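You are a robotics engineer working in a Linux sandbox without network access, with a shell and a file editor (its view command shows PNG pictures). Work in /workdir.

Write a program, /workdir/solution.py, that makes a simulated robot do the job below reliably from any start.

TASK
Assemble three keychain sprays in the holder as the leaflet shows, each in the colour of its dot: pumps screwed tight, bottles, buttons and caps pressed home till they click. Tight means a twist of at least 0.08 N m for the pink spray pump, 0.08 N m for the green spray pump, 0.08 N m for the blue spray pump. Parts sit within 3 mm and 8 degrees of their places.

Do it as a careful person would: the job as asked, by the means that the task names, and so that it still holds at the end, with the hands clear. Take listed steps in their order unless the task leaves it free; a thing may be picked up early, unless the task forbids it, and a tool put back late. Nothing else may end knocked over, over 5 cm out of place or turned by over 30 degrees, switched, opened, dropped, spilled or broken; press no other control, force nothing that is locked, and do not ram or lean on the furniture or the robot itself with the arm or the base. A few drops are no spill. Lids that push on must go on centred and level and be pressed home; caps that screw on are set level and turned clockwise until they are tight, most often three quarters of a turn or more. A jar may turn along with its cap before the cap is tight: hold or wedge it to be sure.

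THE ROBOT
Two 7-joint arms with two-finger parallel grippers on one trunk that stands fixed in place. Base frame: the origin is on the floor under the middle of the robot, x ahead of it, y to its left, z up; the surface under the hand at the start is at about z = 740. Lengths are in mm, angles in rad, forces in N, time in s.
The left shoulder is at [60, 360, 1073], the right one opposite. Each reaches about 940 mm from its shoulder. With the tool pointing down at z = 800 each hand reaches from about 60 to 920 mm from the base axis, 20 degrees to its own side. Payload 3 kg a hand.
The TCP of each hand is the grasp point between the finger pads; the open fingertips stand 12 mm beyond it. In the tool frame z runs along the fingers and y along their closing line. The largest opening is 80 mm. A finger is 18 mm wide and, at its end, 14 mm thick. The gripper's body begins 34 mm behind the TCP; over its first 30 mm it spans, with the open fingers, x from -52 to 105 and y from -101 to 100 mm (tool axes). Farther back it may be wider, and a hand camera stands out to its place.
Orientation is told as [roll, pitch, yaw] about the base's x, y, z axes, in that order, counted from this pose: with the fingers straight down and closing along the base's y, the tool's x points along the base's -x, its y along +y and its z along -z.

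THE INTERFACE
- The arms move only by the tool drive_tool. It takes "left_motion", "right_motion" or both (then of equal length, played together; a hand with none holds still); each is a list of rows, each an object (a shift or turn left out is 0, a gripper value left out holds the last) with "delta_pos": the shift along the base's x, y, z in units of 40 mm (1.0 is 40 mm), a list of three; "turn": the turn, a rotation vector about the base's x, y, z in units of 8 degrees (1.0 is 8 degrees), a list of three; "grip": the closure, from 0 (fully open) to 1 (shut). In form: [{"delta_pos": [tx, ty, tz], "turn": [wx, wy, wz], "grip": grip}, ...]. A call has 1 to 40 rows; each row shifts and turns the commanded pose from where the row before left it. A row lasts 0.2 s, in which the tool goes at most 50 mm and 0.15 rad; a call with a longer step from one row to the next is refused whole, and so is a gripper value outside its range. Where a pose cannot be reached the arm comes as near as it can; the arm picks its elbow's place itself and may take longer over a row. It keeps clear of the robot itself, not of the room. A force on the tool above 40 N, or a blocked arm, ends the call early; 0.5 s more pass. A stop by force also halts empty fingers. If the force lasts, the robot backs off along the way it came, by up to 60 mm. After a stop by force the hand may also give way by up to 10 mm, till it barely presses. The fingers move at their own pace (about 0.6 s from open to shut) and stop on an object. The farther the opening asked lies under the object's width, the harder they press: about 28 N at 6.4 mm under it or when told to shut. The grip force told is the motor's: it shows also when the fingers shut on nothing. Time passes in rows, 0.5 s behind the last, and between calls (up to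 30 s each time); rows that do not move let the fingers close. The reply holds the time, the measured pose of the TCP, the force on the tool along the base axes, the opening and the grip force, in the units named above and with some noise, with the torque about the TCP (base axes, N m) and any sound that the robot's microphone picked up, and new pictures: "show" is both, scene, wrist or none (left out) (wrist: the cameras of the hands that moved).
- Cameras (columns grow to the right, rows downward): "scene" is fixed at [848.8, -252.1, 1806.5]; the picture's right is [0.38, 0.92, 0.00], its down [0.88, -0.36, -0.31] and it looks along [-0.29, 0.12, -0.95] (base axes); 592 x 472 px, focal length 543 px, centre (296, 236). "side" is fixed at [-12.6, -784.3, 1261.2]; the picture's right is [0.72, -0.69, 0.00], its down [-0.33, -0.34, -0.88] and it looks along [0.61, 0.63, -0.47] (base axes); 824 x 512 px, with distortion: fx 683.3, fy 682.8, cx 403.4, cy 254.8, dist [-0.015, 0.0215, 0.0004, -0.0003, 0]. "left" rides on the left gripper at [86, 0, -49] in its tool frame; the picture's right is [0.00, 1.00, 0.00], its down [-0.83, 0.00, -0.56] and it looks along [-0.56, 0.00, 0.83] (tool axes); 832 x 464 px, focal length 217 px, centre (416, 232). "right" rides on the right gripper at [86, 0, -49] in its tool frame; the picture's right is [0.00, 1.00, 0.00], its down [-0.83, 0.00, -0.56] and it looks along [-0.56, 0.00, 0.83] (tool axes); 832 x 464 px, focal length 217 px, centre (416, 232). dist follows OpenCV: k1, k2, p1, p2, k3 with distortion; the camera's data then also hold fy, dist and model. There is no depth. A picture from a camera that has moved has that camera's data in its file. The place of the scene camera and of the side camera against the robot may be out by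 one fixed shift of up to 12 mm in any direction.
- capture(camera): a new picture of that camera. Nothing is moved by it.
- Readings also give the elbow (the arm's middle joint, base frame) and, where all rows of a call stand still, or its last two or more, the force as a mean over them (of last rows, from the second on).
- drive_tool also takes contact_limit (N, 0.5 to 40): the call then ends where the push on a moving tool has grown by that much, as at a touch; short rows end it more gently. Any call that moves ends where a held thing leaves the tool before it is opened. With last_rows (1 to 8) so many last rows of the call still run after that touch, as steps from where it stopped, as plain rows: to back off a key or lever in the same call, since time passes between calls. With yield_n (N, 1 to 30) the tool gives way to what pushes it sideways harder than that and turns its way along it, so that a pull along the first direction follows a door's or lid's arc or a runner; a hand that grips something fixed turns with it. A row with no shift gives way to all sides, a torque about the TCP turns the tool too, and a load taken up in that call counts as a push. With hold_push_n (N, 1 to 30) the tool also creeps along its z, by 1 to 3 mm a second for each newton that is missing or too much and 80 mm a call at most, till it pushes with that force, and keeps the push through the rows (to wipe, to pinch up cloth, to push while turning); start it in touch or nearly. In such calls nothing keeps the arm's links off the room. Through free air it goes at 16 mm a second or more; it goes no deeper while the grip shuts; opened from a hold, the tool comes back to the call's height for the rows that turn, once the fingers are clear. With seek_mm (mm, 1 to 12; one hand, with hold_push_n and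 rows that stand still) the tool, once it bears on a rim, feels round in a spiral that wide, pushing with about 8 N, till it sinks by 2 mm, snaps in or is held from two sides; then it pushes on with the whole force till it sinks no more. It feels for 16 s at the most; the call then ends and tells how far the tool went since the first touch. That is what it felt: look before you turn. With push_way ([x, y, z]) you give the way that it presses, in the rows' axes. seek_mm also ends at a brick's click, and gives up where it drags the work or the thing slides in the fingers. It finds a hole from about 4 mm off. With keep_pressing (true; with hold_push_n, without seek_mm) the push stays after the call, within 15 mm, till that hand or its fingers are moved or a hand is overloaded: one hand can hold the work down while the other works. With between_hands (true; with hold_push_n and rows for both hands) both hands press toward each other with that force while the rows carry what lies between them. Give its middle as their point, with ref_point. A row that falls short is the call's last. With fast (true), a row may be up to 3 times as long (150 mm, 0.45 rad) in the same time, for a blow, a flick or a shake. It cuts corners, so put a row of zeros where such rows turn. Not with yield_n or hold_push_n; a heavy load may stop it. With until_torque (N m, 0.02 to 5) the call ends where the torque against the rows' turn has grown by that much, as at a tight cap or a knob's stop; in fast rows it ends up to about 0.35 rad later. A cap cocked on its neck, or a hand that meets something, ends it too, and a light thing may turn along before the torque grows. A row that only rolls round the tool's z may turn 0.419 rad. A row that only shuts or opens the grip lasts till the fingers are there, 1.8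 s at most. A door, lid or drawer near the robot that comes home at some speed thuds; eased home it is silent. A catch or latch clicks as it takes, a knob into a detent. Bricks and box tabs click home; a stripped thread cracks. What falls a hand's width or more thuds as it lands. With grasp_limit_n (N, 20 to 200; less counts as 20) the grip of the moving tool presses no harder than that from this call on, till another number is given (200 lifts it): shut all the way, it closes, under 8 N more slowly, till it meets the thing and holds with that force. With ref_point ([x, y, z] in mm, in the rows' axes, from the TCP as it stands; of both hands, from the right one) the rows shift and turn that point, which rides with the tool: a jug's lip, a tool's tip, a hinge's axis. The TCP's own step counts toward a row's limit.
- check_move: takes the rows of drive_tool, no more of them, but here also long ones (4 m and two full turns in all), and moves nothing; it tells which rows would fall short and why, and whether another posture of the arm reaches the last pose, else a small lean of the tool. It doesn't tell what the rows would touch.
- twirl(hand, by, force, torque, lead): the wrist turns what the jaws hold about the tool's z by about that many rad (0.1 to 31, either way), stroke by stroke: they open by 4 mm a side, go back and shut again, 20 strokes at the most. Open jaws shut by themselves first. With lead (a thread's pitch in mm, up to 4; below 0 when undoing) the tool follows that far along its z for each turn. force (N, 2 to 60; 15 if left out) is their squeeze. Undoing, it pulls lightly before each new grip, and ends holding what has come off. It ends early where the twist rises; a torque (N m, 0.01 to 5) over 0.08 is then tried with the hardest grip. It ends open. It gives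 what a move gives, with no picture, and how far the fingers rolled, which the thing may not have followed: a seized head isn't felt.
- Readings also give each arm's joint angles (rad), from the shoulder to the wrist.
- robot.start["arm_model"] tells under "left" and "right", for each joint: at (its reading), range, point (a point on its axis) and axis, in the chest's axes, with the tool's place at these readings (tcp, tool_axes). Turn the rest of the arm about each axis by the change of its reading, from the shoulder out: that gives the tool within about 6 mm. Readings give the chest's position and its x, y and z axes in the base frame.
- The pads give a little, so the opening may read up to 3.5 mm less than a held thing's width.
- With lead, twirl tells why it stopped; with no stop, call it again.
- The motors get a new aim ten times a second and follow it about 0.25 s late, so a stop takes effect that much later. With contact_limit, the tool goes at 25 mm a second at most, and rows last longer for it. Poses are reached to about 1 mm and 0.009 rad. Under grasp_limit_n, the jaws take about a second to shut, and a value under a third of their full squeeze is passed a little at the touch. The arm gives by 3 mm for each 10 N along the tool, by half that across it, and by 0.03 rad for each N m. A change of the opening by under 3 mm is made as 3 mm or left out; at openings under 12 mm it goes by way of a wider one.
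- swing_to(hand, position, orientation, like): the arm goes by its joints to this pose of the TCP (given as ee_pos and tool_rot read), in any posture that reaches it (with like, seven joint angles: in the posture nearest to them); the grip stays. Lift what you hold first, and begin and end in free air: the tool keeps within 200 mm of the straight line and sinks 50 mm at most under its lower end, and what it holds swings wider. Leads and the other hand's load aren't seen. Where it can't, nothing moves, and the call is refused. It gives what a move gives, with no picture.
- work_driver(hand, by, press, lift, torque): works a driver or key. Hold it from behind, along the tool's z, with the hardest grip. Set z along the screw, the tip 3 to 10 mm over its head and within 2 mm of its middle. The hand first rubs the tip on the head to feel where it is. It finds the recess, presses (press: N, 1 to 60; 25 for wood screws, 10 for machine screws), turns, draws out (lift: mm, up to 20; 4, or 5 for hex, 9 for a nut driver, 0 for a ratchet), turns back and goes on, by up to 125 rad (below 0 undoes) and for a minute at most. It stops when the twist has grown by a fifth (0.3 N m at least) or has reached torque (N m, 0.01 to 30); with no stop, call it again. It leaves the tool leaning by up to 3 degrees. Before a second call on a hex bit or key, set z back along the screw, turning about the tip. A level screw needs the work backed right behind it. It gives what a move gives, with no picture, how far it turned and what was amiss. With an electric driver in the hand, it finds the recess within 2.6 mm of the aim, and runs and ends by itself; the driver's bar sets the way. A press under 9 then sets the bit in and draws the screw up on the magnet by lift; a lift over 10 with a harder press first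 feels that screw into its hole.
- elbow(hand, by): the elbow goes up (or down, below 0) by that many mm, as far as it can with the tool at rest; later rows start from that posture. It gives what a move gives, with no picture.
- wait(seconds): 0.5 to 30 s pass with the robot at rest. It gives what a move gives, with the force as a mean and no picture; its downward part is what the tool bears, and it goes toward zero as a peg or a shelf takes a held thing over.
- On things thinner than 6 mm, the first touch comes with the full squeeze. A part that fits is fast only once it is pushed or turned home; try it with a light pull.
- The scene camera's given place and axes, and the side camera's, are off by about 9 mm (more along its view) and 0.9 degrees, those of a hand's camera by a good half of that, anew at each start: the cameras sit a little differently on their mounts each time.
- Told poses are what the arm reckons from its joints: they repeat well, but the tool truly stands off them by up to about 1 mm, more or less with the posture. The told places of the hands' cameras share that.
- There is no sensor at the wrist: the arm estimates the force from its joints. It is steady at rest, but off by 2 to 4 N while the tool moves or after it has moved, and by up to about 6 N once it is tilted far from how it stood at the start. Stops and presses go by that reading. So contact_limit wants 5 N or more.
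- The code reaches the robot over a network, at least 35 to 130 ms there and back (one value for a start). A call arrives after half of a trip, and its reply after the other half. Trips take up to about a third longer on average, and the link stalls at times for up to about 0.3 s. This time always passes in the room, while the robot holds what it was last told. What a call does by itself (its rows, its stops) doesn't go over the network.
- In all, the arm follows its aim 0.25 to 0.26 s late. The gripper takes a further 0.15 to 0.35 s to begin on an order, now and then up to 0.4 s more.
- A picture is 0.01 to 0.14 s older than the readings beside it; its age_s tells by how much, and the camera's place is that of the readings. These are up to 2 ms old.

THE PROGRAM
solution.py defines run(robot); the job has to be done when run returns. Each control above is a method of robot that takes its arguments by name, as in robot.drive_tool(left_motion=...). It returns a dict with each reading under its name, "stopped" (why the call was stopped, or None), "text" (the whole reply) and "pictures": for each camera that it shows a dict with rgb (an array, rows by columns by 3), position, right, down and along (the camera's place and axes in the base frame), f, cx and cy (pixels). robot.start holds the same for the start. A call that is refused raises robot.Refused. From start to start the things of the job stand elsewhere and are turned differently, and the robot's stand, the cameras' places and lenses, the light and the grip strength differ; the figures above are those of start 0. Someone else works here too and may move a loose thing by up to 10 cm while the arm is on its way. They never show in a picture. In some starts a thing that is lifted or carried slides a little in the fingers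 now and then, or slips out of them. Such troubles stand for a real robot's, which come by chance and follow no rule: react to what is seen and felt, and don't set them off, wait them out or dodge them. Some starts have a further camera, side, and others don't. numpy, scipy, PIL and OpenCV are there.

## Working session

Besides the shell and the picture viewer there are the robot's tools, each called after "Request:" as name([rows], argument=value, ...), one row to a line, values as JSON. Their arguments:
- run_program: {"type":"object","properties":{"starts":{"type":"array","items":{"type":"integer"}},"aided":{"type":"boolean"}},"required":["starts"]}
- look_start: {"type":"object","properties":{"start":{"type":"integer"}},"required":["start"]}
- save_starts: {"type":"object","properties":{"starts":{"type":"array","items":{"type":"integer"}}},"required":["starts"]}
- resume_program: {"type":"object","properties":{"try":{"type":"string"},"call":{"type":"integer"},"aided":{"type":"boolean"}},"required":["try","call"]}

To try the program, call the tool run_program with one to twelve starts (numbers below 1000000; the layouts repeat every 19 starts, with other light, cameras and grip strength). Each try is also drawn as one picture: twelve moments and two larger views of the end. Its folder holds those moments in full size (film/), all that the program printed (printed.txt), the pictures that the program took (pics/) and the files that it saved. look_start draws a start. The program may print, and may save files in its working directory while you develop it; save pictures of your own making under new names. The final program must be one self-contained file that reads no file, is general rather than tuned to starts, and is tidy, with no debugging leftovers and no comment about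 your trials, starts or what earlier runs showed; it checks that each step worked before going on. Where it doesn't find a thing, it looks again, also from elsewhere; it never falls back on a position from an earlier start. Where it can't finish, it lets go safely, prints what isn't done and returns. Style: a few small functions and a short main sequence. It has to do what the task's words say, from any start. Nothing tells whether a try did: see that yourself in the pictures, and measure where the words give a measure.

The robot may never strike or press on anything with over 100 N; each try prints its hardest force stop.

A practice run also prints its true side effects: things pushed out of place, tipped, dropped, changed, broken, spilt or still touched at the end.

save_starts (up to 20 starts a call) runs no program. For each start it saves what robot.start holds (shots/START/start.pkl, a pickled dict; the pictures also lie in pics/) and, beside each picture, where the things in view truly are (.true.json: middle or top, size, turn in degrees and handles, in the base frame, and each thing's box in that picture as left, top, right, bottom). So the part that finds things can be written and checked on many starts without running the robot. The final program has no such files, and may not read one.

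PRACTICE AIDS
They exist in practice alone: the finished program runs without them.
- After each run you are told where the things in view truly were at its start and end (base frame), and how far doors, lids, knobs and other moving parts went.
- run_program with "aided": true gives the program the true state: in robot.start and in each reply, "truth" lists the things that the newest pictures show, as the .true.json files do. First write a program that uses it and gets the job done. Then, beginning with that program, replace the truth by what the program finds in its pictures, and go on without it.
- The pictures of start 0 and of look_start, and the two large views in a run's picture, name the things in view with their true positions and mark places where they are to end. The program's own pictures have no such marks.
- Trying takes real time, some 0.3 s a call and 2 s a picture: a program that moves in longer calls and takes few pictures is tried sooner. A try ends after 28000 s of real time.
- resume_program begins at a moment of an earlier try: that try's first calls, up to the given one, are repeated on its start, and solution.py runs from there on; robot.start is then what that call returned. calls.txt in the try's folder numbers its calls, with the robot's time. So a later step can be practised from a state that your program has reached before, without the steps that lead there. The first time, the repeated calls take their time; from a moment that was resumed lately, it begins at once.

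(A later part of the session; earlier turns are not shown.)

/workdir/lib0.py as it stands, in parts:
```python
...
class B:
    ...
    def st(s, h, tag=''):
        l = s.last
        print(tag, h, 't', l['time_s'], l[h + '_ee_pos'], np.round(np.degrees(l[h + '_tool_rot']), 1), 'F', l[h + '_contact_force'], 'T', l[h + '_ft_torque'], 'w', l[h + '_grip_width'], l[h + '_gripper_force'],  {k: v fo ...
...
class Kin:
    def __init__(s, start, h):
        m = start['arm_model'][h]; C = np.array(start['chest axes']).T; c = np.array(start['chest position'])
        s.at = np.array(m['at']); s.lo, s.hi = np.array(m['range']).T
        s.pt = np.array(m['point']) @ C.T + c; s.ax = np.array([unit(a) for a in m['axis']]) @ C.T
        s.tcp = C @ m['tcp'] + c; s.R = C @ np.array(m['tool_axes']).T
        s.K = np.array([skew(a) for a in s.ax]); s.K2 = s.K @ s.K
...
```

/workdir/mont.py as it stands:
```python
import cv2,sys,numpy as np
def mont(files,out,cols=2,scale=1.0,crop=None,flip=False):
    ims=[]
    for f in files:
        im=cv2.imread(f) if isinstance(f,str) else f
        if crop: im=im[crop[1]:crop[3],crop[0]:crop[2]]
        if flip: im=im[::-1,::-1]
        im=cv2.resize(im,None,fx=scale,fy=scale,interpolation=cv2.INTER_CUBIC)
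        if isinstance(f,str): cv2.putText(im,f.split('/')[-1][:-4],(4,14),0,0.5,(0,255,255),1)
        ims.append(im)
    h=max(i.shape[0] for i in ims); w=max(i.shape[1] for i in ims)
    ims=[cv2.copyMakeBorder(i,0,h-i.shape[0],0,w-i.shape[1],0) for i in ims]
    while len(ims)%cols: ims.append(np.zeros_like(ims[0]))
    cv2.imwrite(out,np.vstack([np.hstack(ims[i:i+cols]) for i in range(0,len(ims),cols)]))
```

View /workdir/runs/004_start0/film.png

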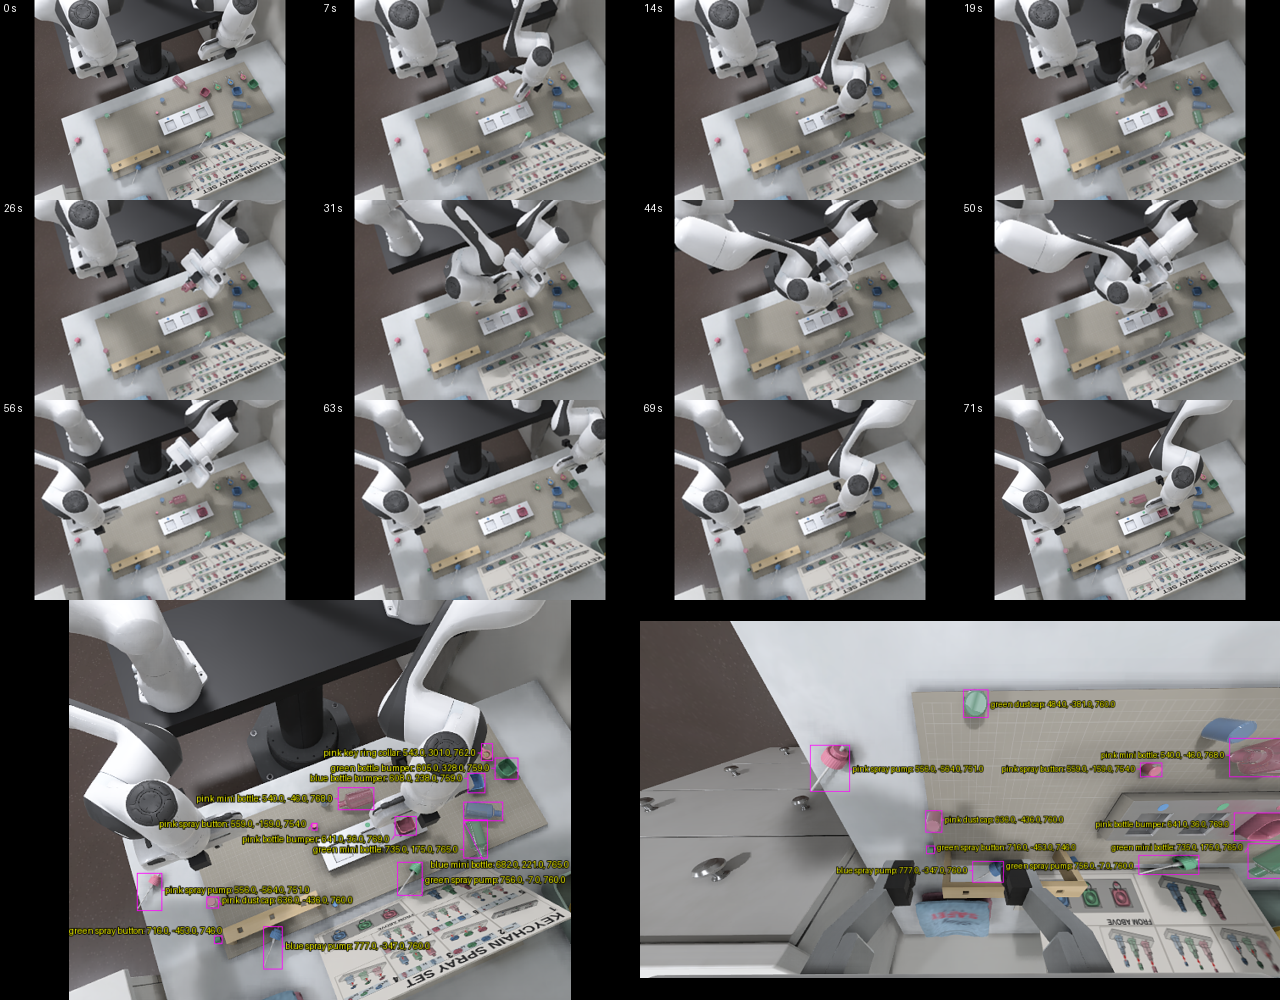

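```bash
mkdir -p /workdir/src && cd /workdir && python -c "import scipy,cv2,numpy,sys;print(scipy.__version__,cv2.__version__,numpy.__version__,sys.version)"; nproc; free -m; cat > src/a_geom.py <<'E'
"""Assemble three keychain sprays in their holder.

The hand cameras find the holder and the parts. Each part is picked with a grasp that is
checked against a model of the bench, turned upright (by way of the other hand if it lies),
and fitted by touch. Lengths are in mm, angles in degrees unless a name says otherwise.
"""
from collections import namedtuple
from itertools import permutations, product

import cv2
import numpy as np
from scipy import ndimage
from scipy.optimize import least_squares
from scipy.spatial.transform import Rotation

# ------------------------------------------------------------------ geometry

Solid = namedtuple('Solid', 'pose half radius')     # a box with its four upright edges rounded
inv, norm = np.linalg.inv, np.linalg.norm


def pose(place=(0, 0, 0), turn=(0, 0, 0)):
    """A 4 x 4 pose from a place and a rotation vector."""
    T = np.eye(4)
    T[:3, :3], T[:3, 3] = cv2.Rodrigues(np.radians(np.array(turn, float)))[0], place
    return T


def shift(x=0, y=0, z=0):
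    return pose((x, y, z))


def spin(x=0, y=0, z=0):
    return pose(turn=(x, y, z))


def apply(T, points):
    return np.asarray(points) @ T[:3, :3].T + T[:3, 3]


def turn_between(A, B):
    """The rotation vector, in base axes, that turns pose A as pose B is turned."""
    return np.degrees(Rotation.from_matrix(B[:3, :3] @ A[:3, :3].T).as_rotvec())


def angle(a, b):
    return np.degrees(np.arccos(np.clip(np.dot(a, b) / norm(a) / norm(b), -1, 1)))


def box(x, y, z, radius=0):
    spans = np.array([x, y, z], float)
    return Solid(pose(spans.mean(1)), np.ptp(spans, axis=1) / 2, radius)


def post(diameter, z, x=0, y=0):
    r = diameter / 2
    return box((x - r, x + r), (y - r, y + r), z, r)


def moved(T, solids):
    return [s._replace(pose=T @ s.pose) for s in solids]


def distance(points, solids):
    """The distance of each point from the nearest solid, below zero inside it."""
    nearest = np.full(len(points), np.inf)
    for T, half, radius in solids:
        d = np.abs((points - T[:3, 3]) @ T[:3, :3]) - half + (radius, radius, 0)
        side = np.hypot(*np.maximum(d[:, :2], 0).T) + np.minimum(np.maximum(d[:, 0], d[:, 1]), 0) - radius
        gap = np.hypot(np.maximum(side, 0), np.maximum(d[:, 2], 0)) + np.minimum(np.maximum(side, d[:, 2]), 0)
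        nearest = np.minimum(nearest, gap)
    return nearest


def corners(solid):
    """Points round both ends of a solid."""
    T, half, radius = solid
    a = np.radians(np.linspace(0, 90, 7 if radius else 1))
    quarter = half[:2] - radius + radius * np.c_[np.cos(a), np.sin(a)]
    ring = np.concatenate([quarter * signs for signs in product((-1, 1), repeat=2)])
    return apply(T, np.concatenate([np.c_[ring, np.full(len(ring), z)] for z in (-half[2], half[2])]))


def skin(solids, step):
    """Points about a step apart all over the solids."""
    clouds = []
    for T, half, radius in solids:
        grid = np.stack(np.meshgrid(*[np.linspace(-h, h, int(2 * h / step) + 2) for h in half]), -1).reshape(-1, 3)
        grid = grid[(np.abs(grid) > half - 1e-6).any(1)]
        core = np.clip(grid[:, :2], radius - half[:2], half[:2] - radius)
        out = grid[:, :2] - core
        grid[:, :2] = core + out * np.minimum(1, radius / (norm(out, axis=1, keepdims=True) + 1e-9))
        clouds.append(apply(T, grid))
    return np.concatenate(clouds)


def hidden(points, eye, solids, margin=1.0):
    """Which of the points lie behind a solid, seen from the eye."""
    behind = np.zeros(len(points), bool)
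    for T, half, radius in solids:
        start = (eye - T[:3, 3]) @ T[:3, :3]
        ray = (points - eye) @ T[:3, :3] + 1e-9
        reach = half + margin - (0.1 * radius, 0.1 * radius, 0)
        a, b = (-reach - start) / ray, (reach - start) / ray
        enter, leave = np.minimum(a, b).max(1), np.maximum(a, b).min(1)
        behind |= (enter < leave) & (leave > 0) & (enter < 0.985)
    return behind

E
cat > src/b_model.py <<'E'

# ------------------------------------------------------------------ the bench, the parts, the hand

COLOURS = ('pink', 'green', 'blue')
HOLDER_TOP = 767
DOT_PITCH, DOT_SIZE, DOT_TO_POCKET = 80, 12, 33

# The furniture, counted from the middle of the holder's top.
TABLE = box((-231, 516), (-548, 586), (-70, -27))
MAT = box((-165, 120), (-398, 401), (-27, -19))
WALL = box((-1000, 1000), (586, 700), (-800, 1200))
FIXTURES = [box((-43.5, 32.5), (-126, 125), (-19, 0)),                           # holder
            box((68, 99), (-380, -168), (40, 52)),                               # rack
            box((68, 99), (-380, -368), (-19, 52)), box((68, 99), (-180, -168), (-19, 52)),
            *moved(pose((147, 0, -22), (0, 30.4, 0)), [box((0, 60), (-210, 216), (0, 303))]),   # leaflet
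            box((225, 480), (295, 520), (-27, 130)),                             # bin
            box((220, 420), (-460, -270), (-27, 15)),                            # shirts
            box((85, 700), (-1300, -585), (-800, 100))]                          # cabinet
POSTS = [post(14, (-19, -1), -86, y) for y in (205, 275, 345)]

# A part's z points up and its x at the dot when it is fitted; seat is then its height over the holder.
Kind = namedtuple('Kind', 'name coloured plain width seat symmetry')
BUMPER = Kind('bumper', [box((-20, 20), (-20, 20), (-11, 11), 9)], [], 40, 2, 90)
BOTTLE = Kind('bottle', [box((-17, 17), (-17, 17), (-32, 30), 6), post(14, (30, 51))], [], 34, 25.5, 90)
COLLAR = Kind('collar', [post(26, (-2.5, 2.5)), box((10, 21), (-3.5, 3.5), (-2.5, 2.5))],
              [post(22, (-1.5, 1.5), 28)], 26, 63, 360)
PUMP = Kind('pump', [post(24, (-8, 8)), post(18, (8, 14))],
            [post(4, (14, 21)), post(7, (-15, -8)), post(3.3, (-71, -15))], 24, 73, 0)
BUTTON = Kind('button', [post(13, (-6.5, 6.5))], [], 13, 94, 360)
CAP = Kind('cap', [post(22, (-12, 12))], [], 22, 93, 0)
KINDS = (BUMPER, BOTTLE, COLLAR, PUMP, BUTTON, CAP)

PALM = [box((-21, 21), (-101, 101), (-110, -35)), box((-52, -21), (-18, 18), (-84, -46)),
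        box((76, 112), (-15, 15), (-85, -49)), box((21, 90), (-12, 12), (-105, -72)),
        post(92, (-260, -110)), box((-25, 25), (0, 90), (-155, -115))]
PALM_SKIN = skin(PALM, 9)
DOWN = spin(y=180)                                  # the tool points down, its camera toward the robot


def fingers(opening):
    w = opening / 2
    one = [box((-9, 9), (w, w + 14), (-8, 12)), box((-9, 9), (w + 2, w + 20), (-22, -8)),
           box((-10, 10), (w + 2, w + 26), (-36, -22))]
    return one + moved(spin(z=180), one)

E
```

```text
1.16.1 4.12.0 2.3.5 3.13.15 (main, Aug  5 2026, 12:25:43) [GCC 15.3.0]
2
               total        used        free      shared  buff/cache   available
Mem:            3984         288        3691          13         223        3696
Swap:              0           0           0
```

```bash
cd /workdir && python - <<'E'
import pickle,numpy as np,cv2
from mont import mont
for f in ('002','003','005','006'):
    L=pickle.load(open(f'runs/{f}_start0/log.pkl','rb'))
    print(f,[(i,l['tag'],l['cam'][0]) for i,l in enumerate(L)])
E
```

```text
002 [(0, '', 'l'), (1, '', 'l'), (2, '', 'l'), (3, '', 'l'), (4, '', 'l'), (5, '', 'l'), (6, '', 'l'), (7, '', 'l'), (8, '', 'l'), (9, '', 'l'), (10, '', 'l'), (11, '', 'r'), (12, '', 'r'), (13, '', 'r'), (14, '', 'r')]
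003 [(0, 'cal', 'r'), (1, 'cal', 'r'), (2, 'cal', 'r'), (3, 'cal', 'r'), (4, 'cal', 'r'), (5, 'cal', 'r'), (6, 'cal', 'r'), (7, 'cal', 'r'), (8, 'cal', 'r'), (9, 'cal', 'r'), (10, 'cal', 'r'), (11, 'cal', 'r'), (12, 'wide', 'r'), (13, 'wide', 'r'), (14, 'wide', 'r'), (15, 'cal', 'l'), (16, 'cal', 'l'), (17, 'cal', 'l'), (18, 'cal', 'l'), (19, 'cal', 'l'), (20, 'cal', 'l'), (21, 'cal', 'l'), (22, 'cal', 'l'), (23, 'cal', 'l'), (24, 'cal', 'l'), (25, 'cal', 'l'), (26, 'cal', 'l'), (27, 'wide', 'l'), (28, 'wide', 'l'), (29, 'wide', 'l'), (30, 'hand', 'l'), (31, 'hand', 'l'), (32, 'hand', 'l'), (33, 'hand', 'l')]
005 [(0, 'before take', 'r'), (1, 'before take', 'l'), (2, 'handover', 's'), (3, 'bottle held', 'r'), (4, 'bottle over', 'r'), (5, 'touch', 'r'), (6, 'bottle in', 'r'), (7, 'collar over', 'l'), (8, 'collar on', 'l')]
006 [(0, 'pump', 'r'), (1, 'pump held', 'r'), (2, 'before take', 'l'), (3, 'handover', 's'), (4, 'pump held', 'l'), (5, 'pump over', 'l'), (6, 'pump down', 'l'), (7, 'pump tight', 'l'), (8, 'button over', 'r'), (9, 'button on', 'r'), (10, 'cap over', 'r'), (11, 'cap on', 'r')]
```

```bash
cd /workdir && python - <<'E'
import pickle,numpy as np,cv2
from mont import mont
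L2=pickle.load(open('runs/002_start0/log.pkl','rb'));L5=pickle.load(open('runs/005_start0/log.pkl','rb'));L6=pickle.load(open('runs/006_start0/log.pkl','rb'))
g=lambda l:l['pic']['rgb'][60:460,216:616,::-1].copy()
mont([g(L5[0]),g(L5[4]),g(L5[7]),g(L5[8]),g(L6[0]),g(L6[2]),g(L6[5]),g(L6[7]),g(L6[8]),g(L6[9]),g(L6[10]),g(L6[11])],'v/a.png',cols=4,scale=1.15)
E
```

```text
(no output)
```

View /workdir/v/a.png

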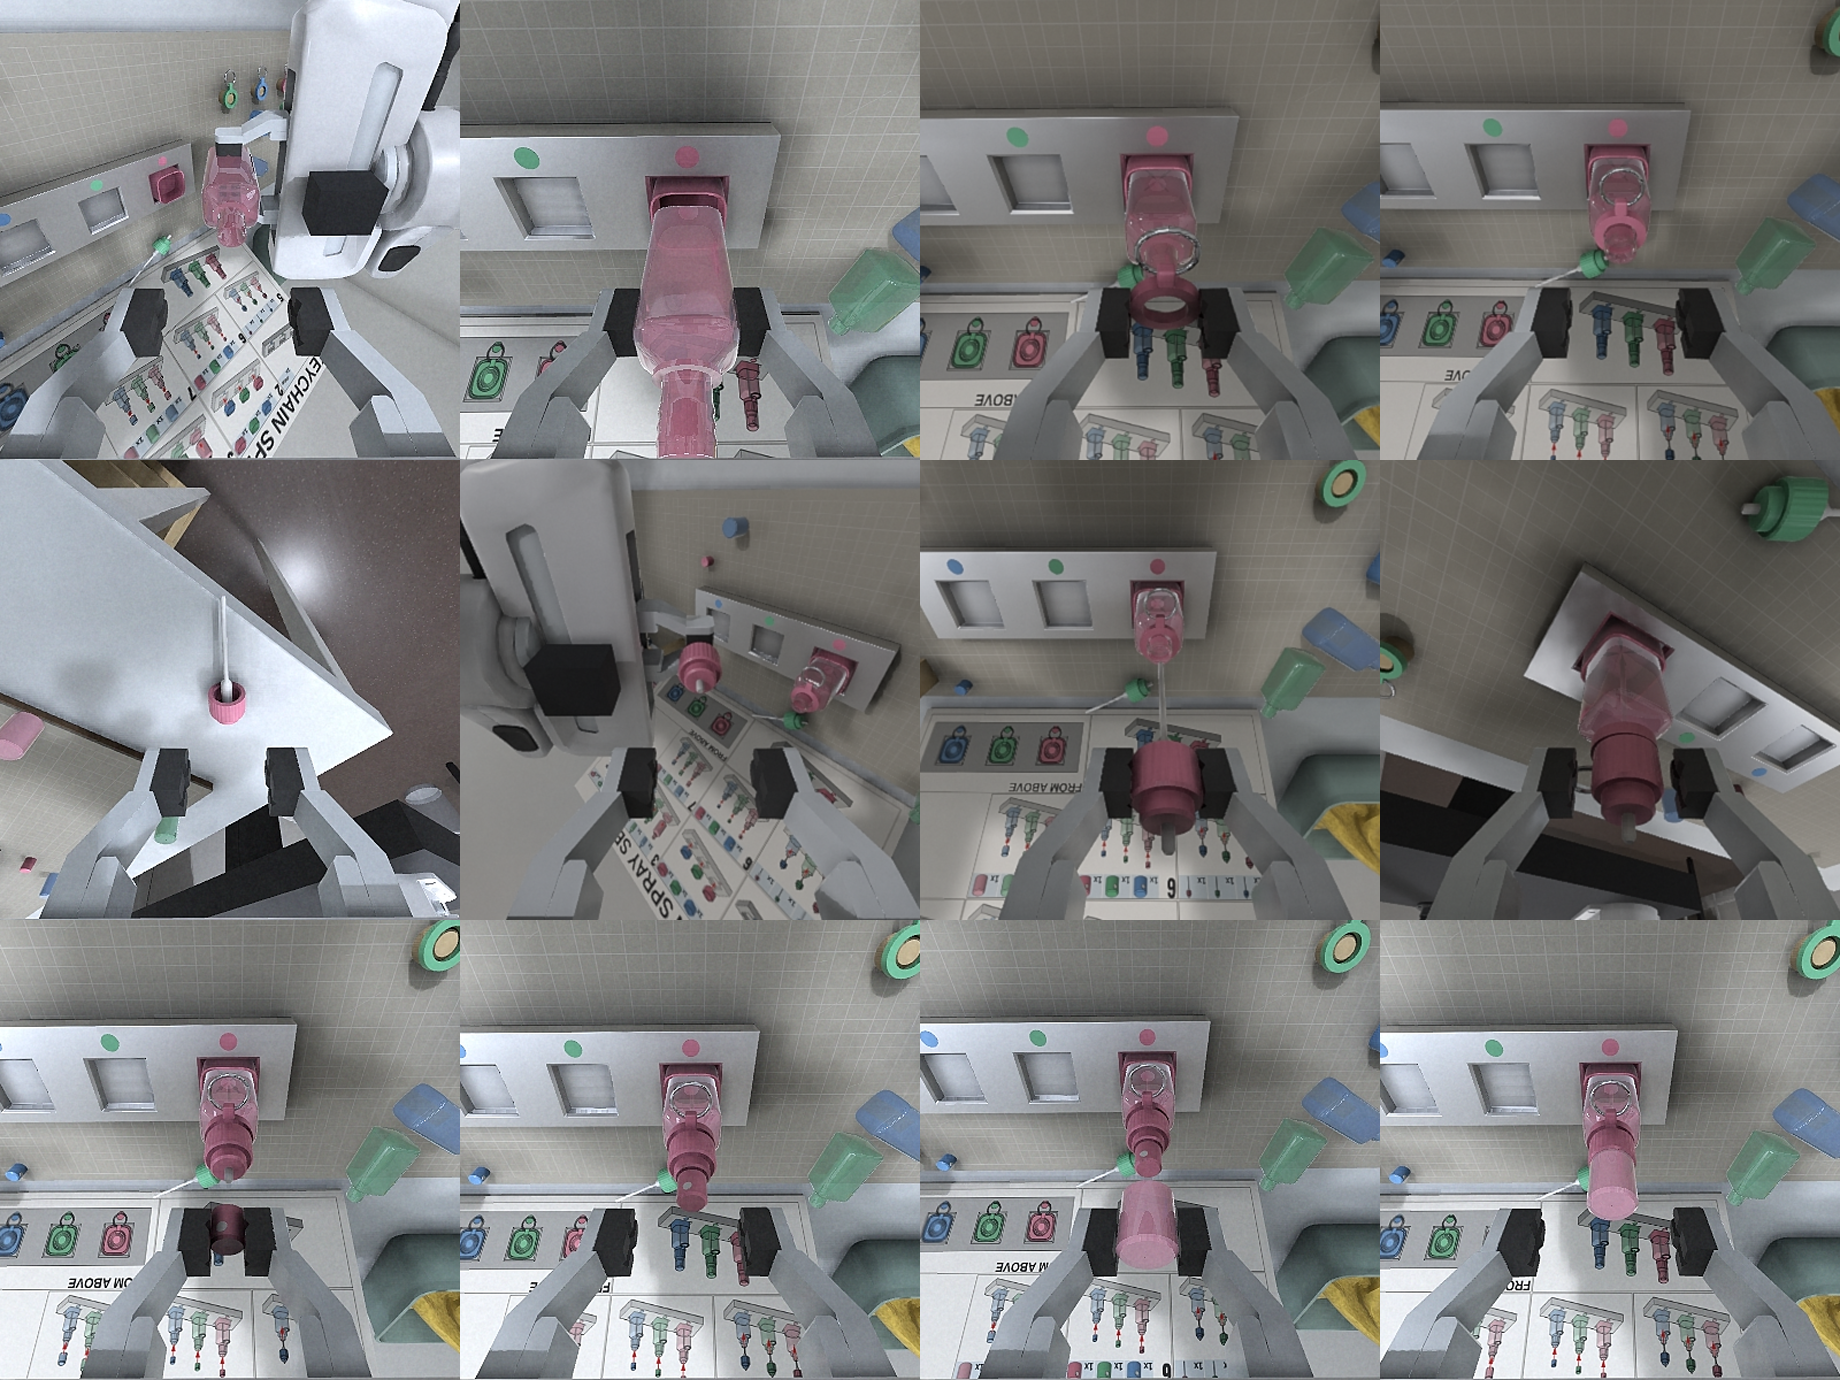

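```bash
cd /workdir && cat > src/c_view.py <<'E'

# ------------------------------------------------------------------ pictures

# For each colour: its way in the plane of log(red/green), log(blue/green), and how far out it begins.
HUES = {'pink': ((0.97, 0.24), 0.21), 'green': ((-0.92, -0.39), 0.17), 'blue': ((-0.68, 0.73), 0.2)}
# For each colour: weights of red, green and blue that give nothing on the mat and the table.
TINTS = {'pink': (1, -1.45, 0.45), 'green': (-1, 1.45, -0.45), 'blue': (-1, 0, 1)}


def camera_pose(picture):
    T = shift(*picture['position'])
    T[:3, :3] = Rotation.from_matrix(np.c_[picture['right'], picture['down'], picture['along']]).as_matrix()
    return T


class View:
    """A picture with its camera's pose, its colours labelled, and the hand that shows in it."""

    def __init__(self, picture, fix=np.eye(4), hand=()):
        self.rgb, self.f = np.ascontiguousarray(picture['rgb']), picture['f']
        self.centre = np.array([picture['cx'], picture['cy']]) - 0.5
        self.told, self.hand = camera_pose(picture), list(hand)
        self.camera = self.told @ fix
        logs = np.log(cv2.GaussianBlur(self.rgb.astype(np.float32), (0, 0), 0.7) + 4)
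        chroma = logs[..., ::2] - logs[..., 1:2]
        white = np.median(chroma[::4, ::4][logs[::4, ::4, 1] >= np.median(logs[::4, ::4, 1])], axis=0)
        self.gain = np.exp([-white[0], 0, -white[1]])
        chroma -= white
        self.masks = {}
        for colour, ((a, b), least) in HUES.items():
            out, aside = chroma @ np.float32([a, b]), chroma @ np.float32([-b, a])
            self.masks[colour] = (out > least) & (np.abs(aside) < 0.45 * out + 0.03)

    @property
    def eye(self):
        return self.camera[:3, 3]

    def project(self, points, camera=None):
        q = apply(inv(self.camera if camera is None else camera), points)
        return q[..., :2] / np.maximum(q[..., 2:], 1) * self.f + self.centre

    def on_level(self, pixel, z):
        ray = self.camera[:3, :3] @ np.r_[(pixel - self.centre) / self.f, 1]
        return self.eye + ray * (z - self.eye[2]) / ray[2]

    def inside(self, pixels, margin=3):
        return ((pixels > margin) & (pixels < np.array(self.rgb.shape[1::-1]) - 1 - margin)).all(-1)

    def sees(self, points, solids=()):
        return self.inside(self.project(points)) & ~hidden(points, self.eye, self.hand + list(solids))

    def sample(self, pixels):
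        """The balanced colours at a two-dimensional array of pixels."""
        return cv2.remap(self.rgb, np.float32(pixels), None, cv2.INTER_LINEAR) * self.gain


def patch_on_level(view, middle, reach, step=0.5):
    """The picture of a level square about a point, and each sample's offset from that point."""
    offsets = np.stack(np.meshgrid(*[np.arange(-reach, reach + step, step)] * 2, [0]), -1)[:, :, 0]
    return view.sample(view.project(middle + offsets)), offsets


def dot_row(view):
    """The holder's three dots as {colour: place} if the view shows them."""
    spots = []
    for colour in COLOURS:
        _, _, stats, centres = cv2.connectedComponentsWithStats(view.masks[colour].astype(np.uint8))
        spots.append([])
        for area, pixel in zip(stats[1:, 4], centres[1:]):
            place, right, down = [view.on_level(pixel + d, HOLDER_TOP) for d in ((0, 0), (1, 0), (0, 1))]
            size = np.sqrt(area * norm(np.cross(right - place, down - place)) * 4 / np.pi)
            if area > 5 and 0.6 < size / DOT_SIZE < 1.45 and norm(place[:2]) < 1000:
                spots[-1].append(place)
    rows = []
    for row in product(*spots):
        a, b, c = sorted(row, key=lambda place: place[1])
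        error = max(abs(norm(a - c) / 2 - DOT_PITCH) / 2, norm((a + c) / 2 - b))
        if error < 2.5 and angle(c - a, (0, 1, 0)) < 20:
            rows.append((error, dict(zip(COLOURS, row))))
    return min(rows, key=lambda row: row[0])[1] if rows else None


def dot_pixel(view, colour, place):
    """Where the middle of a dot lies in the picture, or None if the dot is not wholly in view."""
    for reach in (16, 11, 11):
        rgb, offsets = patch_on_level(view, place, reach)
        tint = rgb @ TINTS[colour] / (rgb.sum(-1) + 12)
        tint -= np.median(tint[norm(offsets, axis=-1) > 8])
        top = np.percentile(tint[norm(offsets, axis=-1) < reach - 3], 92)
        weight = np.clip((tint / max(top, 1e-3) - 0.25) / 0.5, 0, 1) * (norm(offsets, axis=-1) < reach - 2)
        if top < 0.03 or weight.sum() == 0:
            return None
        place = place + np.tensordot(weight, offsets) / weight.sum()
    size = np.sqrt(weight.sum() / np.pi)
    if abs(size / DOT_SIZE - 1) < 0.15 and view.sees(place + offsets[::11, ::11].reshape(-1, 3) * 0.7).all():
        return view.project(place)


def calibrate(views, holder, dots):
    """How a hand camera sits on its mount, and where its arm finds the holder, from views of the dots."""
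    def unpack(x):
        return pose(x[:3], x[3:6]), holder @ pose(x[6:9], (0, 0, x[9]))

    def errors(x):
        fix, found = unpack(x)
        misses = [view.project(apply(found, dots[colour]), view.told @ fix) - pixel for view, colour, pixel in seen]
        return np.r_[np.ravel(misses), x * (0.05, 0.05, 0.05, 0.5, 0.5, 0.5, 0, 0, 1, 0)]

    x = np.zeros(10)
    for _ in range(2):
        seen = [(view, colour, dot_pixel(view, colour, apply(unpack(x)[1], dots[colour])))
                for view in views for colour in COLOURS]
        seen = [entry for entry in seen if entry[2] is not None]
        if len(seen) < 7:
            return None
        x = least_squares(errors, x, loss='soft_l1', f_scale=0.3).x
        for view in views:
            view.camera = view.told @ unpack(x)[0]
    return unpack(x)

E
cat > src/d_arm.py <<'E'

# ------------------------------------------------------------------ the arms

class Trouble(Exception):
    """A step did not go as it should."""


class Joints:
    """An arm's kinematics, for many postures at once."""

    def __init__(self, start, name):
        model = start['arm_model'][name]
        chest = shift(*start['chest position'])
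        chest[:3, :3] = np.transpose(start['chest axes'])
        self.zero, (self.low, self.high) = np.array(model['at']), np.transpose(model['range'])
        self.points = apply(chest, model['point'])
        self.axes = model['axis'] / norm(model['axis'], axis=1, keepdims=True) @ chest[:3, :3].T
        self.cross = np.cross(np.eye(3), self.axes[:, None])
        self.tool = shift(*model['tcp'])
        self.tool[:3, :3] = Rotation.from_matrix(np.transpose(model['tool_axes'])).as_matrix()
        self.tool = chest @ self.tool

    def forward(self, postures):
        """The tool's poses, and the joints' points and axes."""
        a = (postures - self.zero)[:, :, None, None]
        turns = np.eye(3) + np.sin(a) * self.cross + (1 - np.cos(a)) * (self.cross @ self.cross)
        T, points, axes = np.tile(np.eye(4), (len(a), 1, 1)), [], []
        for j in range(7):
            points.append(T[:, :3, :3] @ self.points[j] + T[:, :3, 3])
            axes.append(T[:, :3, :3] @ self.axes[j])
            T[:, :3, :3] = T[:, :3, :3] @ turns[:, j]
            T[:, :3, 3] = points[-1] - T[:, :3, :3] @ self.points[j]
        return T @ self.tool, np.stack(points, 1), np.stack(axes, 1)

    def solve(self, goal, seeds):
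        """The postures, found from the seeds, that put the tool at the goal."""
        q = np.clip(seeds, self.low, self.high)
        for _ in range(35):
            T, points, axes = self.forward(q)
            turn = Rotation.from_matrix(goal[:3, :3] @ T[:, :3, :3].transpose(0, 2, 1)).as_rotvec()
            error = np.c_[(goal[:3, 3] - T[:, :3, 3]) / 300, turn]
            done = norm(error, axis=1) < 2e-3
            if done.all():
                break
            J = np.concatenate([np.cross(axes, T[:, None, :3, 3] - points) / 300, axes], 2)
            step = (J @ np.linalg.solve(J.transpose(0, 2, 1) @ J + 1e-3 * np.eye(6), error[..., None]))[..., 0]
            step *= np.minimum(1, 0.5 / (np.abs(step).max(1, keepdims=True) + 1e-9))
            q = np.clip(q + step, self.low + 0.15, self.high - 0.15)
        return q[done]

    def link_gap(self, postures, solids):
        """How far the elbow, the forearm and the wrist stay from the solids."""
        _, points, axes = self.forward(postures)
        elbow, wrist = points[:, 3], points[:, 5]
        balls = [(elbow, 125), ((elbow + wrist) / 2, 105), (wrist + 65 * axes[:, 5], 70),
                 (wrist - 65 * axes[:, 5], 70), (wrist, 80)]
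        return np.min([distance(centre, solids) - radius for centre, radius in balls], axis=0)


class Arm:
    def __init__(self, bench, name):
        self.bench, self.robot, self.name = bench, bench.robot, name
        self.side = 1 if name == 'left' else -1
        self.joints = Joints(self.robot.start, name)
        self.mount = inv(self.tool) @ camera_pose(self.robot.start['pictures'][name])
        self.fix = np.eye(4)        # where the camera truly sits, against its told pose
        self.holder = None          # where this arm finds the holder
        self.load = []              # the solids that the hand holds, in the tool's frame

    def reading(self, name):
        return np.array(self.bench.readings[f'{self.name}_{name}'], float)

    @property
    def tool(self):
        T = shift(*self.reading('ee_pos'))
        T[:3, :3] = Rotation.from_euler('xyz', self.reading('tool_rot')).as_matrix()
        return T @ DOWN

    @property
    def width(self):
        return float(self.reading('grip_width'))

    def body(self):
        return moved(self.tool, PALM + fingers(self.width) + self.load)

    def look(self):
        picture = self.robot.capture(camera=self.name)['pictures'][self.name]
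        tool = camera_pose(picture) @ inv(self.mount)
        view = View(picture, self.fix, moved(tool, PALM[:1] + fingers(self.width)))
        view.tool = tool
        return view

    def note(self, reply):
        self.bench.readings.update(reply)
        if 'blocked' in (reply['stopped'] or ''):
            raise Trouble(f'the {self.name} arm was blocked')
        return reply

    def drive(self, rows, **options):
        return self.note(self.robot.drive_tool(**{f'{self.name}_motion': rows}, **options))

    def line(self, goal, speed=200, **options):
        """Go straight to a pose of the tool."""
        way, turn = goal[:3, 3] - self.tool[:3, 3], turn_between(self.tool, goal)
        count = int(min(40, max(norm(way) / (0.2 * speed), norm(turn) / 8) + 1))
        row = {'delta_pos': (way / count / 40).tolist(), 'turn': (turn / count / 8).tolist()}
        return self.drive([row] * count, **options)

    def grip(self, opening, **options):
        return self.drive([{'grip': 1 - opening / 80}], **options)

    def posture(self, goal, near=None):
        """An easy posture for a pose of the tool, elbow up and clear of the room, or None."""
        near = self.reading('joint angles') if near is None else near
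        way = goal[:3, 3] - self.joints.points[0]
        heading = -np.arctan2(way[1], way[0])
        seeds = [near] + [(heading - 0.6 * swivel, 0.3, swivel, 2.0, bend, 0.9, roll)
                          for swivel in (-0.7, 0, 0.7) for bend in (-1, 0, 1) for roll in (-2.6, -0.8, 1)]
        q = self.joints.solve(goal, np.array(seeds))
        gap = self.joints.link_gap(q, self.bench.furniture) if len(q) else np.zeros(0)
        q, gap = q[gap > 5], gap[gap > 5]
        if len(q):
            spare = np.minimum(q - self.joints.low, self.joints.high - q)
            cost = (0.3 * np.abs(q - near).max(1) + 0.5 * q[:, 2] ** 2 + 0.5 * (q[:, 0] - heading) ** 2
                    + 0.15 * q[:, 4] ** 2 + np.exp(-gap / 20) + np.exp(2 - spare / 0.12).sum(1))
            return q[np.argmin(cost)]

    def way_is_free(self, start, end):
        steps = np.linspace(start, end, int(np.abs(end - start).max() / 0.06) + 3)[1:-1]
        points = np.concatenate([PALM_SKIN[::3], skin(fingers(self.width) + self.load, 8)])
        things = self.bench.obstacles(self)
        return (self.joints.link_gap(steps, self.bench.furniture).min() > 0 and
                all(gap_to(apply(T, points), things) > 6 for T in self.joints.forward(steps)[0]))

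    def swing(self, goal):
        """Go to a pose through free air, by way of higher poses where something is in the way."""
        start, end = self.reading('joint angles'), self.posture(goal)
        if end is None:
            raise Trouble(f'the {self.name} arm cannot reach')
        for route in self.routes(goal, start, end):
            if all(self.way_is_free(a, b) for a, b in zip([start] + route, route)):
                for q in route:
                    T = goal if q is end else self.joints.forward(q[None])[0][0]
                    angles = Rotation.from_matrix((T @ DOWN)[:3, :3]).as_euler('xyz')
                    reply = self.note(self.robot.swing_to(hand=self.name, position=T[:3, 3].tolist(),
                                                          orientation=angles.tolist(), like=q.tolist()))
                    if reply['stopped']:
                        raise Trouble(f'the {self.name} arm was stopped on its way')
                return
        raise Trouble(f'the {self.name} arm has no free way')

    def routes(self, goal, start, end):
        yield [end]
        for height in (130, 200, 260):
            over = [self.posture(shift(z=max(0, HOLDER_TOP + height - T[2, 3])) @ T, q)
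                    for T, q in ((self.tool, start), (goal, end))]
            if over[0] is not None and over[1] is not None:
                yield from ([over[0], end], [over[1], end], over + [end])
        aside = self.posture(self.rest)
        if aside is not None:
            yield [aside, end]

    @property
    def rest(self):
        return shift(430, self.side * 330, 1020) @ DOWN


def gap_to(points, solids, within=30):
    """The least distance between the points and the solids, told only up to a limit."""
    low, high = points.min(0), points.max(0)
    middle, gap = (low + high)[None] / 2, within
    for solid in solids:
        reach = np.abs(solid.pose[:3, :3]) @ solid.half + within
        if (np.abs(solid.pose[:3, 3] - middle) < reach + (high - low) / 2).all():
            gap = min(gap, distance(points, [solid]).min())
    return gap

E
cat > src/e_bench.py <<'E'

# ------------------------------------------------------------------ the bench

class Bench:
    """The robot's two arms and what is known about the things in front of them."""

    def __init__(self, robot):
        self.robot, self.readings = robot, dict(robot.start)
        self.arms = [Arm(self, 'left'), Arm(self, 'right')]
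        self.holder, self.dots = None, {}
        self.furniture, self.fixtures, self.parts = [], [], []

    def other(self, arm):
        return self.arms[arm is self.arms[0]]

    def obstacles(self, arm):
        return self.furniture + self.other(arm).body() + [s for part in self.parts for s in part.solids()]

    def set_holder(self, holder):
        self.holder = holder
        self.fixtures = moved(holder, FIXTURES + POSTS)
        self.furniture = self.fixtures + moved(holder, [TABLE, MAT, WALL])


def find_holder(bench):
    """Find the row of dots in the first pictures, or else in new ones from higher up."""
    def views():
        pictures = bench.robot.start['pictures']
        yield from (View(pictures[name]) for name in ('right', 'left', 'scene'))
        for (x, y), arm in product(((480, 180), (400, 260), (560, 160)), bench.arms):
            arm.swing(shift(x, arm.side * y, 1020) @ DOWN)
            yield arm.look()

    row = next(filter(None, map(dot_row, views())), None)
    if row is None:
        raise Trouble('the holder was not found')
    first, middle, last = sorted(COLOURS, key=lambda colour: row[colour][1])
    along = row[last] - row[first]
    bench.set_holder(pose(row[middle], (0, 0, -np.degrees(np.arctan2(along[0], along[1])))) @ shift(x=DOT_TO_POCKET))
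    bench.dots = {colour: (-DOT_TO_POCKET, DOT_PITCH * i, 0) for i, colour in enumerate((first, middle, last), -1)}


def tour(bench, arm, offset):
    """Pictures of the arm's half of the bench and of the holder, from all sides."""
    views = []
    for x, y, yaw in ((-170, 270, 0), (-150, 0, 0), (-40, -120, 65), (160, 250, 180), (100, 430, -85), (-70, 190, -65)):
        eye = shift(x + offset[0], arm.side * y + offset[1], 180)
        for more in (0, 25, -25, 50, -50):
            goal = bench.holder @ eye @ spin(z=arm.side * (yaw + more)) @ shift(x=86) @ DOWN
            hand = apply(goal, PALM_SKIN)
            if gap_to(hand, bench.obstacles(arm)) > 20 and arm.posture(goal) is not None:
                arm.swing(goal)
                views.append(arm.look())
                break
    arm.swing(arm.rest)
    return views

E
cat > dev_log.py <<'E'

# ---------------------------------------------------------------- development harness
import pickle as _pickle, time as _time, traceback as _tb
class Logged:
    def __init__(s, robot):
        s._r = robot; s.start = robot.start; s.Refused = robot.Refused; s.n = 0; s.t = 0
        s.f = open('calls.pkl', 'wb'); s.put('start', {}, robot.start)
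    def put(s, name, kw, r):
        r = dict(r)
        if 'pictures' in r:
            r['pictures'] = {k: {**p, 'rgb': cv2.imencode('.png', np.asarray(p['rgb']), [cv2.IMWRITE_PNG_COMPRESSION, 1])[1]} for k, p in r['pictures'].items() if k != 'side'}
        _pickle.dump((name, kw, r), s.f); s.f.flush()
    def __getattr__(s, name):
        def call(**kw):
            s.n += 1
            try: r = getattr(s._r, name)(**kw)
            except s.Refused as e:
                s.put(name, kw, {'refused': str(e)}); raise
            s.put(name, kw, r); s.t = r.get('time_s', s.t)
            return r
        return call
E
cat > t_survey.py <<'E'
def run(robot):
    robot = Logged(robot)
    bench = Bench(robot)
    find_holder(bench)
    bench.arms[1].swing(bench.arms[1].rest)
    for arm in bench.arms:
        views = tour(bench, arm, (0, 0))
        c = calibrate(views, bench.holder, bench.dots)
        print(arm.name, len(views), robot.t, None if c is None else (c[0][:3, 3].round(1), c[1][:3, 3].round(1)))
    print('cpu', _time.process_time())
E
cat > offl.py <<'E'
import pickle,glob,sys,time,numpy as np,cv2,json
from mont import mont
np.set_printoptions(precision=2,suppress=True,linewidth=200)
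SRC=''.join(open(f).read() for f in sorted(glob.glob('/workdir/src/*.py')))
open('/tmp/core.py','w').write(SRC)
exec(compile(SRC,'/tmp/core.py','exec'))
def load(d):
    out=[]
    with open(d+'/calls.pkl','rb') as f:
        while True:
            try: n,kw,r=pickle.load(f)
            except Exception: break
            out.append((n,kw,r))
    return out
def dec(p): return {**p,'rgb':cv2.imdecode(p['rgb'],1)} if p['rgb'].ndim<3 else p
class Fake:
    """kinematic stand-in"""
    class Refused(Exception): pass
    def __init__(s,start): s.start=start; s.st=dict(start); s.t=0; s.log=[]
    def swing_to(s,hand,position,orientation,like):
        dq=np.abs(np.array(like)-s.st[hand+'_joint angles']).max(); s.t+=dq/.65+.7
        s.log.append((hand,np.round(position),np.round(like,2),round(dq,2)))
        s.st.update({hand+'_ee_pos':position,hand+'_tool_rot':orientation,hand+'_joint angles':like,'stopped':None}); return dict(s.st)
    def capture(s,camera): return {'pictures':s.start['pictures']}
E
cat > /tmp/t1.py <<'E'
from offl import *
for s in range(19):
    d=pickle.load(open(f'shots/{s}/start.pkl','rb'))
    T={t['name']:t for f in glob.glob(f'shots/{s}/pics/*.true.json') for t in json.load(open(f))['things']}
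    H=np.array(T['blue key ring collar']['centre'])+[98,-275,5]
    o=[]
    for n in ('right','left','scene'):
        r=dot_row(View(d['pictures'][n])); o.append(None if r is None else (r['green']+[33,0,0]-H).round(0)[:2].tolist())
    f=Fake(d); b=Bench(f); t0=time.time(); find_holder(b); b.arms[1].swing(b.arms[1].rest)
    n=[len(tour(b,a,(0,0))) for a in b.arms]
    print(s,H,o,n,len(f.log),round(f.t),round(time.time()-t0,1))
    if s in (0,15):
        for l in f.log: print('   ',*l)
E
PYTHONPATH=. python /tmp/t1.py
```

```text
Traceback (most recent call last):
  File "/tmp/t1.py", line 1, in <module>
    from offl import *
  File "/workdir/offl.py", line 1, in <module>
    import pickle,glob,sys,time,numpy as np,cv2,json
ModuleNotFoundError: No module named 'cv2'
```

```bash
cd /workdir && echo $PYTHONPATH; cp /tmp/t1.py t1.py; python t1.py
```

```text
0 [641. -44. 767.] [[0.0, -0.0], [2.0, 5.0], [23.0, 2.0]] [6, 6] 15 40 1.1
    right [ 430. -330. 1020.] [-0.01 -0.48  0.09  2.7   0.05  0.93  0.04] 0.21
    left [554. 225. 947.] [ 0.27  0.07 -0.01  2.33  0.    0.74  0.28] 0.18
    left [577. -45. 947.] [ 0.67  0.46 -0.01  1.76  0.01  0.92  0.67] 0.57
    left [638. -86. 947.] [ 0.96  0.74 -0.41  1.37  0.31  1.1   1.65] 0.98
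    left [713. 207. 947.] [ 0.2   0.5   0.04  1.7  -0.02  0.95 -2.89] 4.53
    left [745. 302. 947.] [ 0.18  0.55 -0.11  1.61  0.07  0.98 -1.43] 1.46
    left [607.  68. 947.] [ 0.55  0.35 -0.07  1.93  0.03  0.86 -0.65] 0.78
    left [ 430.  330. 1020.] [ 0.05 -0.48  0.03  2.7   0.02  0.93  0.07] 0.84
    right [ 560. -315.  947.] [-0.02  0.05  0.11  2.37 -0.01  0.73  0.08] 0.53
    right [577. -45. 947.] [ 0.09  0.35  0.49  1.98 -0.22  0.86  0.68] 0.6
    right [637.  -2. 947.] [ 0.52  0.52  0.04  1.66 -0.02  0.96  1.69] 1.01
    right [ 718. -293.  947.] [-0.06  0.48  0.19  1.74 -0.11  0.93 -2.99] 4.68
    right [ 753. -387.  947.] [ 0.03  0.57 -0.09  1.59  0.06  0.99 -1.57] 1.42
    right [ 609. -156.  947.] [ 0.03  0.28  0.33  2.06 -0.12  0.82 -0.71] 0.86
    right [ 430. -330. 1020.] [-0.01 -0.48  0.09  2.7   0.05  0.93  0.04] 0.76
1 [591. -44. 767.] [[6.0, -1.0], [7.0, -2.0], [0.0, -4.0]] [6, 6] 15 41 1.2
2 [641. -44. 767.] [[-3.0, -11.0], [4.0, 7.0], [15.0, 0.0]] [6, 6] 15 42 1.3
3 [591.  56. 767.] [[-2.0, -8.0], [-2.0, -2.0], [1.0, -10.0]] [6, 6] 15 40 1.2
4 [541. 106. 767.] [[11.0, -7.0], [0.0, 0.0], None] [6, 6] 16 43 1.6
5 [541.   6. 767.] [[-2.0, -7.0], [12.0, -1.0], [-8.0, 8.0]] [6, 6] 15 41 1.3
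6 [641. -44. 767.] [[2.0, 2.0], [-5.0, -3.0], [-1.0, 9.0]] [6, 6] 15 41 1.3
7 [591. -44. 767.] [[1.0, -1.0], [4.0, 1.0], [22.0, -5.0]] [6, 6] 15 41 1.1
8 [641. -44. 767.] [[6.0, 2.0], [-7.0, -3.0], [-3.0, -0.0]] [6, 6] 15 41 1.1
9 [591.   6. 767.] [[-8.0, -5.0], [-1.0, -7.0], [-19.0, 5.0]] [6, 6] 15 40 0.9
10 [691.   6. 767.] [[9.0, 2.0], [-7.0, 10.0], [0.0, 5.0]] [6, 6] 15 41 1.1
11 [691.  56. 767.] [[2.0, 9.0], [10.0, -7.0], [1.0, 2.0]] [6, 6] 15 42 0.7
12 [641.   6. 767.] [[4.0, -7.0], [-1.0, 7.0], [-8.0, 13.0]] [6, 6] 15 41 0.8
13 [541.   6. 767.] [[6.0, 4.0], [-14.0, -4.0], None] [6, 6] 15 41 0.8
14 [641.   6. 767.] [[-9.0, 2.0], [5.0, 0.0], None] [6, 6] 15 40 0.8
15 [691.   6. 767.] [[-1.0, 3.0], [-2.0, 5.0], None] [6, 6] 15 41 0.8
    right [ 430. -330. 1020.] [-0.01 -0.49  0.09  2.7   0.05  0.93  0.04] 0.39
    left [608. 280. 947.] [ 0.09  0.18  0.05  2.18 -0.01  0.78  0.15] 0.24
    left [626.  10. 947.] [ 0.55  0.48  0.    1.72 -0.    0.94  0.55] 0.46
    left [686. -33. 947.] [ 0.81  0.76 -0.35  1.31  0.26  1.12  1.56] 1.01
    left [765. 259. 947.] [ 0.06  0.63  0.11  1.48 -0.08  1.04 -2.96] 4.52
    left [800. 353. 947.] [ 0.05  0.73 -0.06  1.31  0.04  1.1  -1.5 ] 1.46
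    left [657. 121. 947.] [ 0.43  0.42 -0.05  1.83  0.03  0.9  -0.78] 0.72
    left [ 430.  330. 1020.] [ 0.06 -0.48  0.02  2.7   0.01  0.93  0.07] 0.9
    right [ 604. -260.  947.] [ 0.01  0.18  0.17  2.19 -0.04  0.78  0.22] 0.66
    right [626.  10. 947.] [ 0.2   0.56  0.45  1.67 -0.28  0.98  0.75] 0.53
    right [686.  51. 947.] [ 0.69  0.77 -0.16  1.24  0.12  1.13  1.67] 0.91
    right [ 762. -241.  947.] [ 0.02  0.63  0.18  1.48 -0.13  1.04 -2.9 ] 4.56
    right [ 795. -336.  947.] [ 0.06  0.71 -0.04  1.34  0.03  1.09 -1.46] 1.44
    right [ 655. -103.  947.] [ 0.07  0.46  0.38  1.8  -0.21  0.92 -0.59] 0.87
    right [ 430. -330. 1020.] [-0.01 -0.49  0.09  2.7   0.05  0.93  0.04] 0.94
16 [591. 106. 767.] [None, [-6.0, -6.0], [20.0, -3.0]] [6, 6] 15 42 0.7
17 [691.   6. 767.] [[-1.0, -2.0], [-0.0, 8.0], [-2.0, -17.0]] [6, 6] 15 41 0.8
18 [641. -44. 767.] [[-1.0, -6.0], [-2.0, 6.0], [-12.0, 4.0]] [6, 6] 15 41 1.5
```

```bash
cd /workdir && sed -i 's/heading = -np.arctan2(way\[1\], way\[0\])/heading = np.arctan2(way[1], way[0]) * self.joints.axes[0, 2]/' src/d_arm.py && python t1.py | sed -n 1,17p && cat > mk.sh <<'E'
#!/bin/sh
cat /workdir/src/*.py /workdir/dev_log.py "$@" > /workdir/solution.py
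E
chmod +x mk.sh && ./mk.sh t_survey.py
```

```text
0 [641. -44. 767.] [[0.0, -0.0], [2.0, 5.0], [23.0, 2.0]] [6, 6] 15 40 1.3
    right [ 430. -330. 1020.] [ 0.06 -0.48  0.02  2.7   0.01  0.93  0.07] 0.21
    left [554. 225. 947.] [ 0.27  0.07 -0.01  2.33  0.    0.74  0.28] 0.18
    left [577. -45. 947.] [ 0.67  0.46 -0.01  1.76  0.01  0.92  0.67] 0.57
    left [638. -86. 947.] [ 0.96  0.74 -0.41  1.37  0.31  1.1   1.65] 0.98
    left [713. 207. 947.] [ 0.2   0.5   0.04  1.7  -0.02  0.95 -2.89] 4.53
    left [745. 302. 947.] [ 0.18  0.55 -0.11  1.61  0.07  0.98 -1.43] 1.46
    left [607.  68. 947.] [ 0.55  0.35 -0.07  1.93  0.03  0.86 -0.65] 0.78
    left [ 430.  330. 1020.] [ 0.05 -0.48  0.03  2.7   0.02  0.93  0.07] 0.84
    right [ 560. -315.  947.] [ 0.06  0.04  0.03  2.37 -0.    0.73  0.08] 0.53
    right [577. -45. 947.] [ 0.54  0.31  0.01  1.98 -0.    0.84  0.54] 0.48
    right [637.  -2. 947.] [ 0.74  0.53 -0.22  1.66  0.14  0.97  1.6 ] 1.06
    right [ 718. -293.  947.] [ 0.    0.47  0.11  1.74 -0.06  0.93 -3.01] 4.61
    right [ 753. -387.  947.] [ 0.01  0.57 -0.06  1.59  0.04  0.99 -1.55] 1.46
    right [ 609. -156.  947.] [ 0.4   0.26 -0.04  2.06  0.02  0.82 -0.8 ] 0.75
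    right [ 430. -330. 1020.] [ 0.05 -0.48  0.03  2.7   0.02  0.93  0.07] 0.87
1 [591. -44. 767.] [[6.0, -1.0], [7.0, -2.0], [0.0, -4.0]] [6, 6] 15 41 1.4
```

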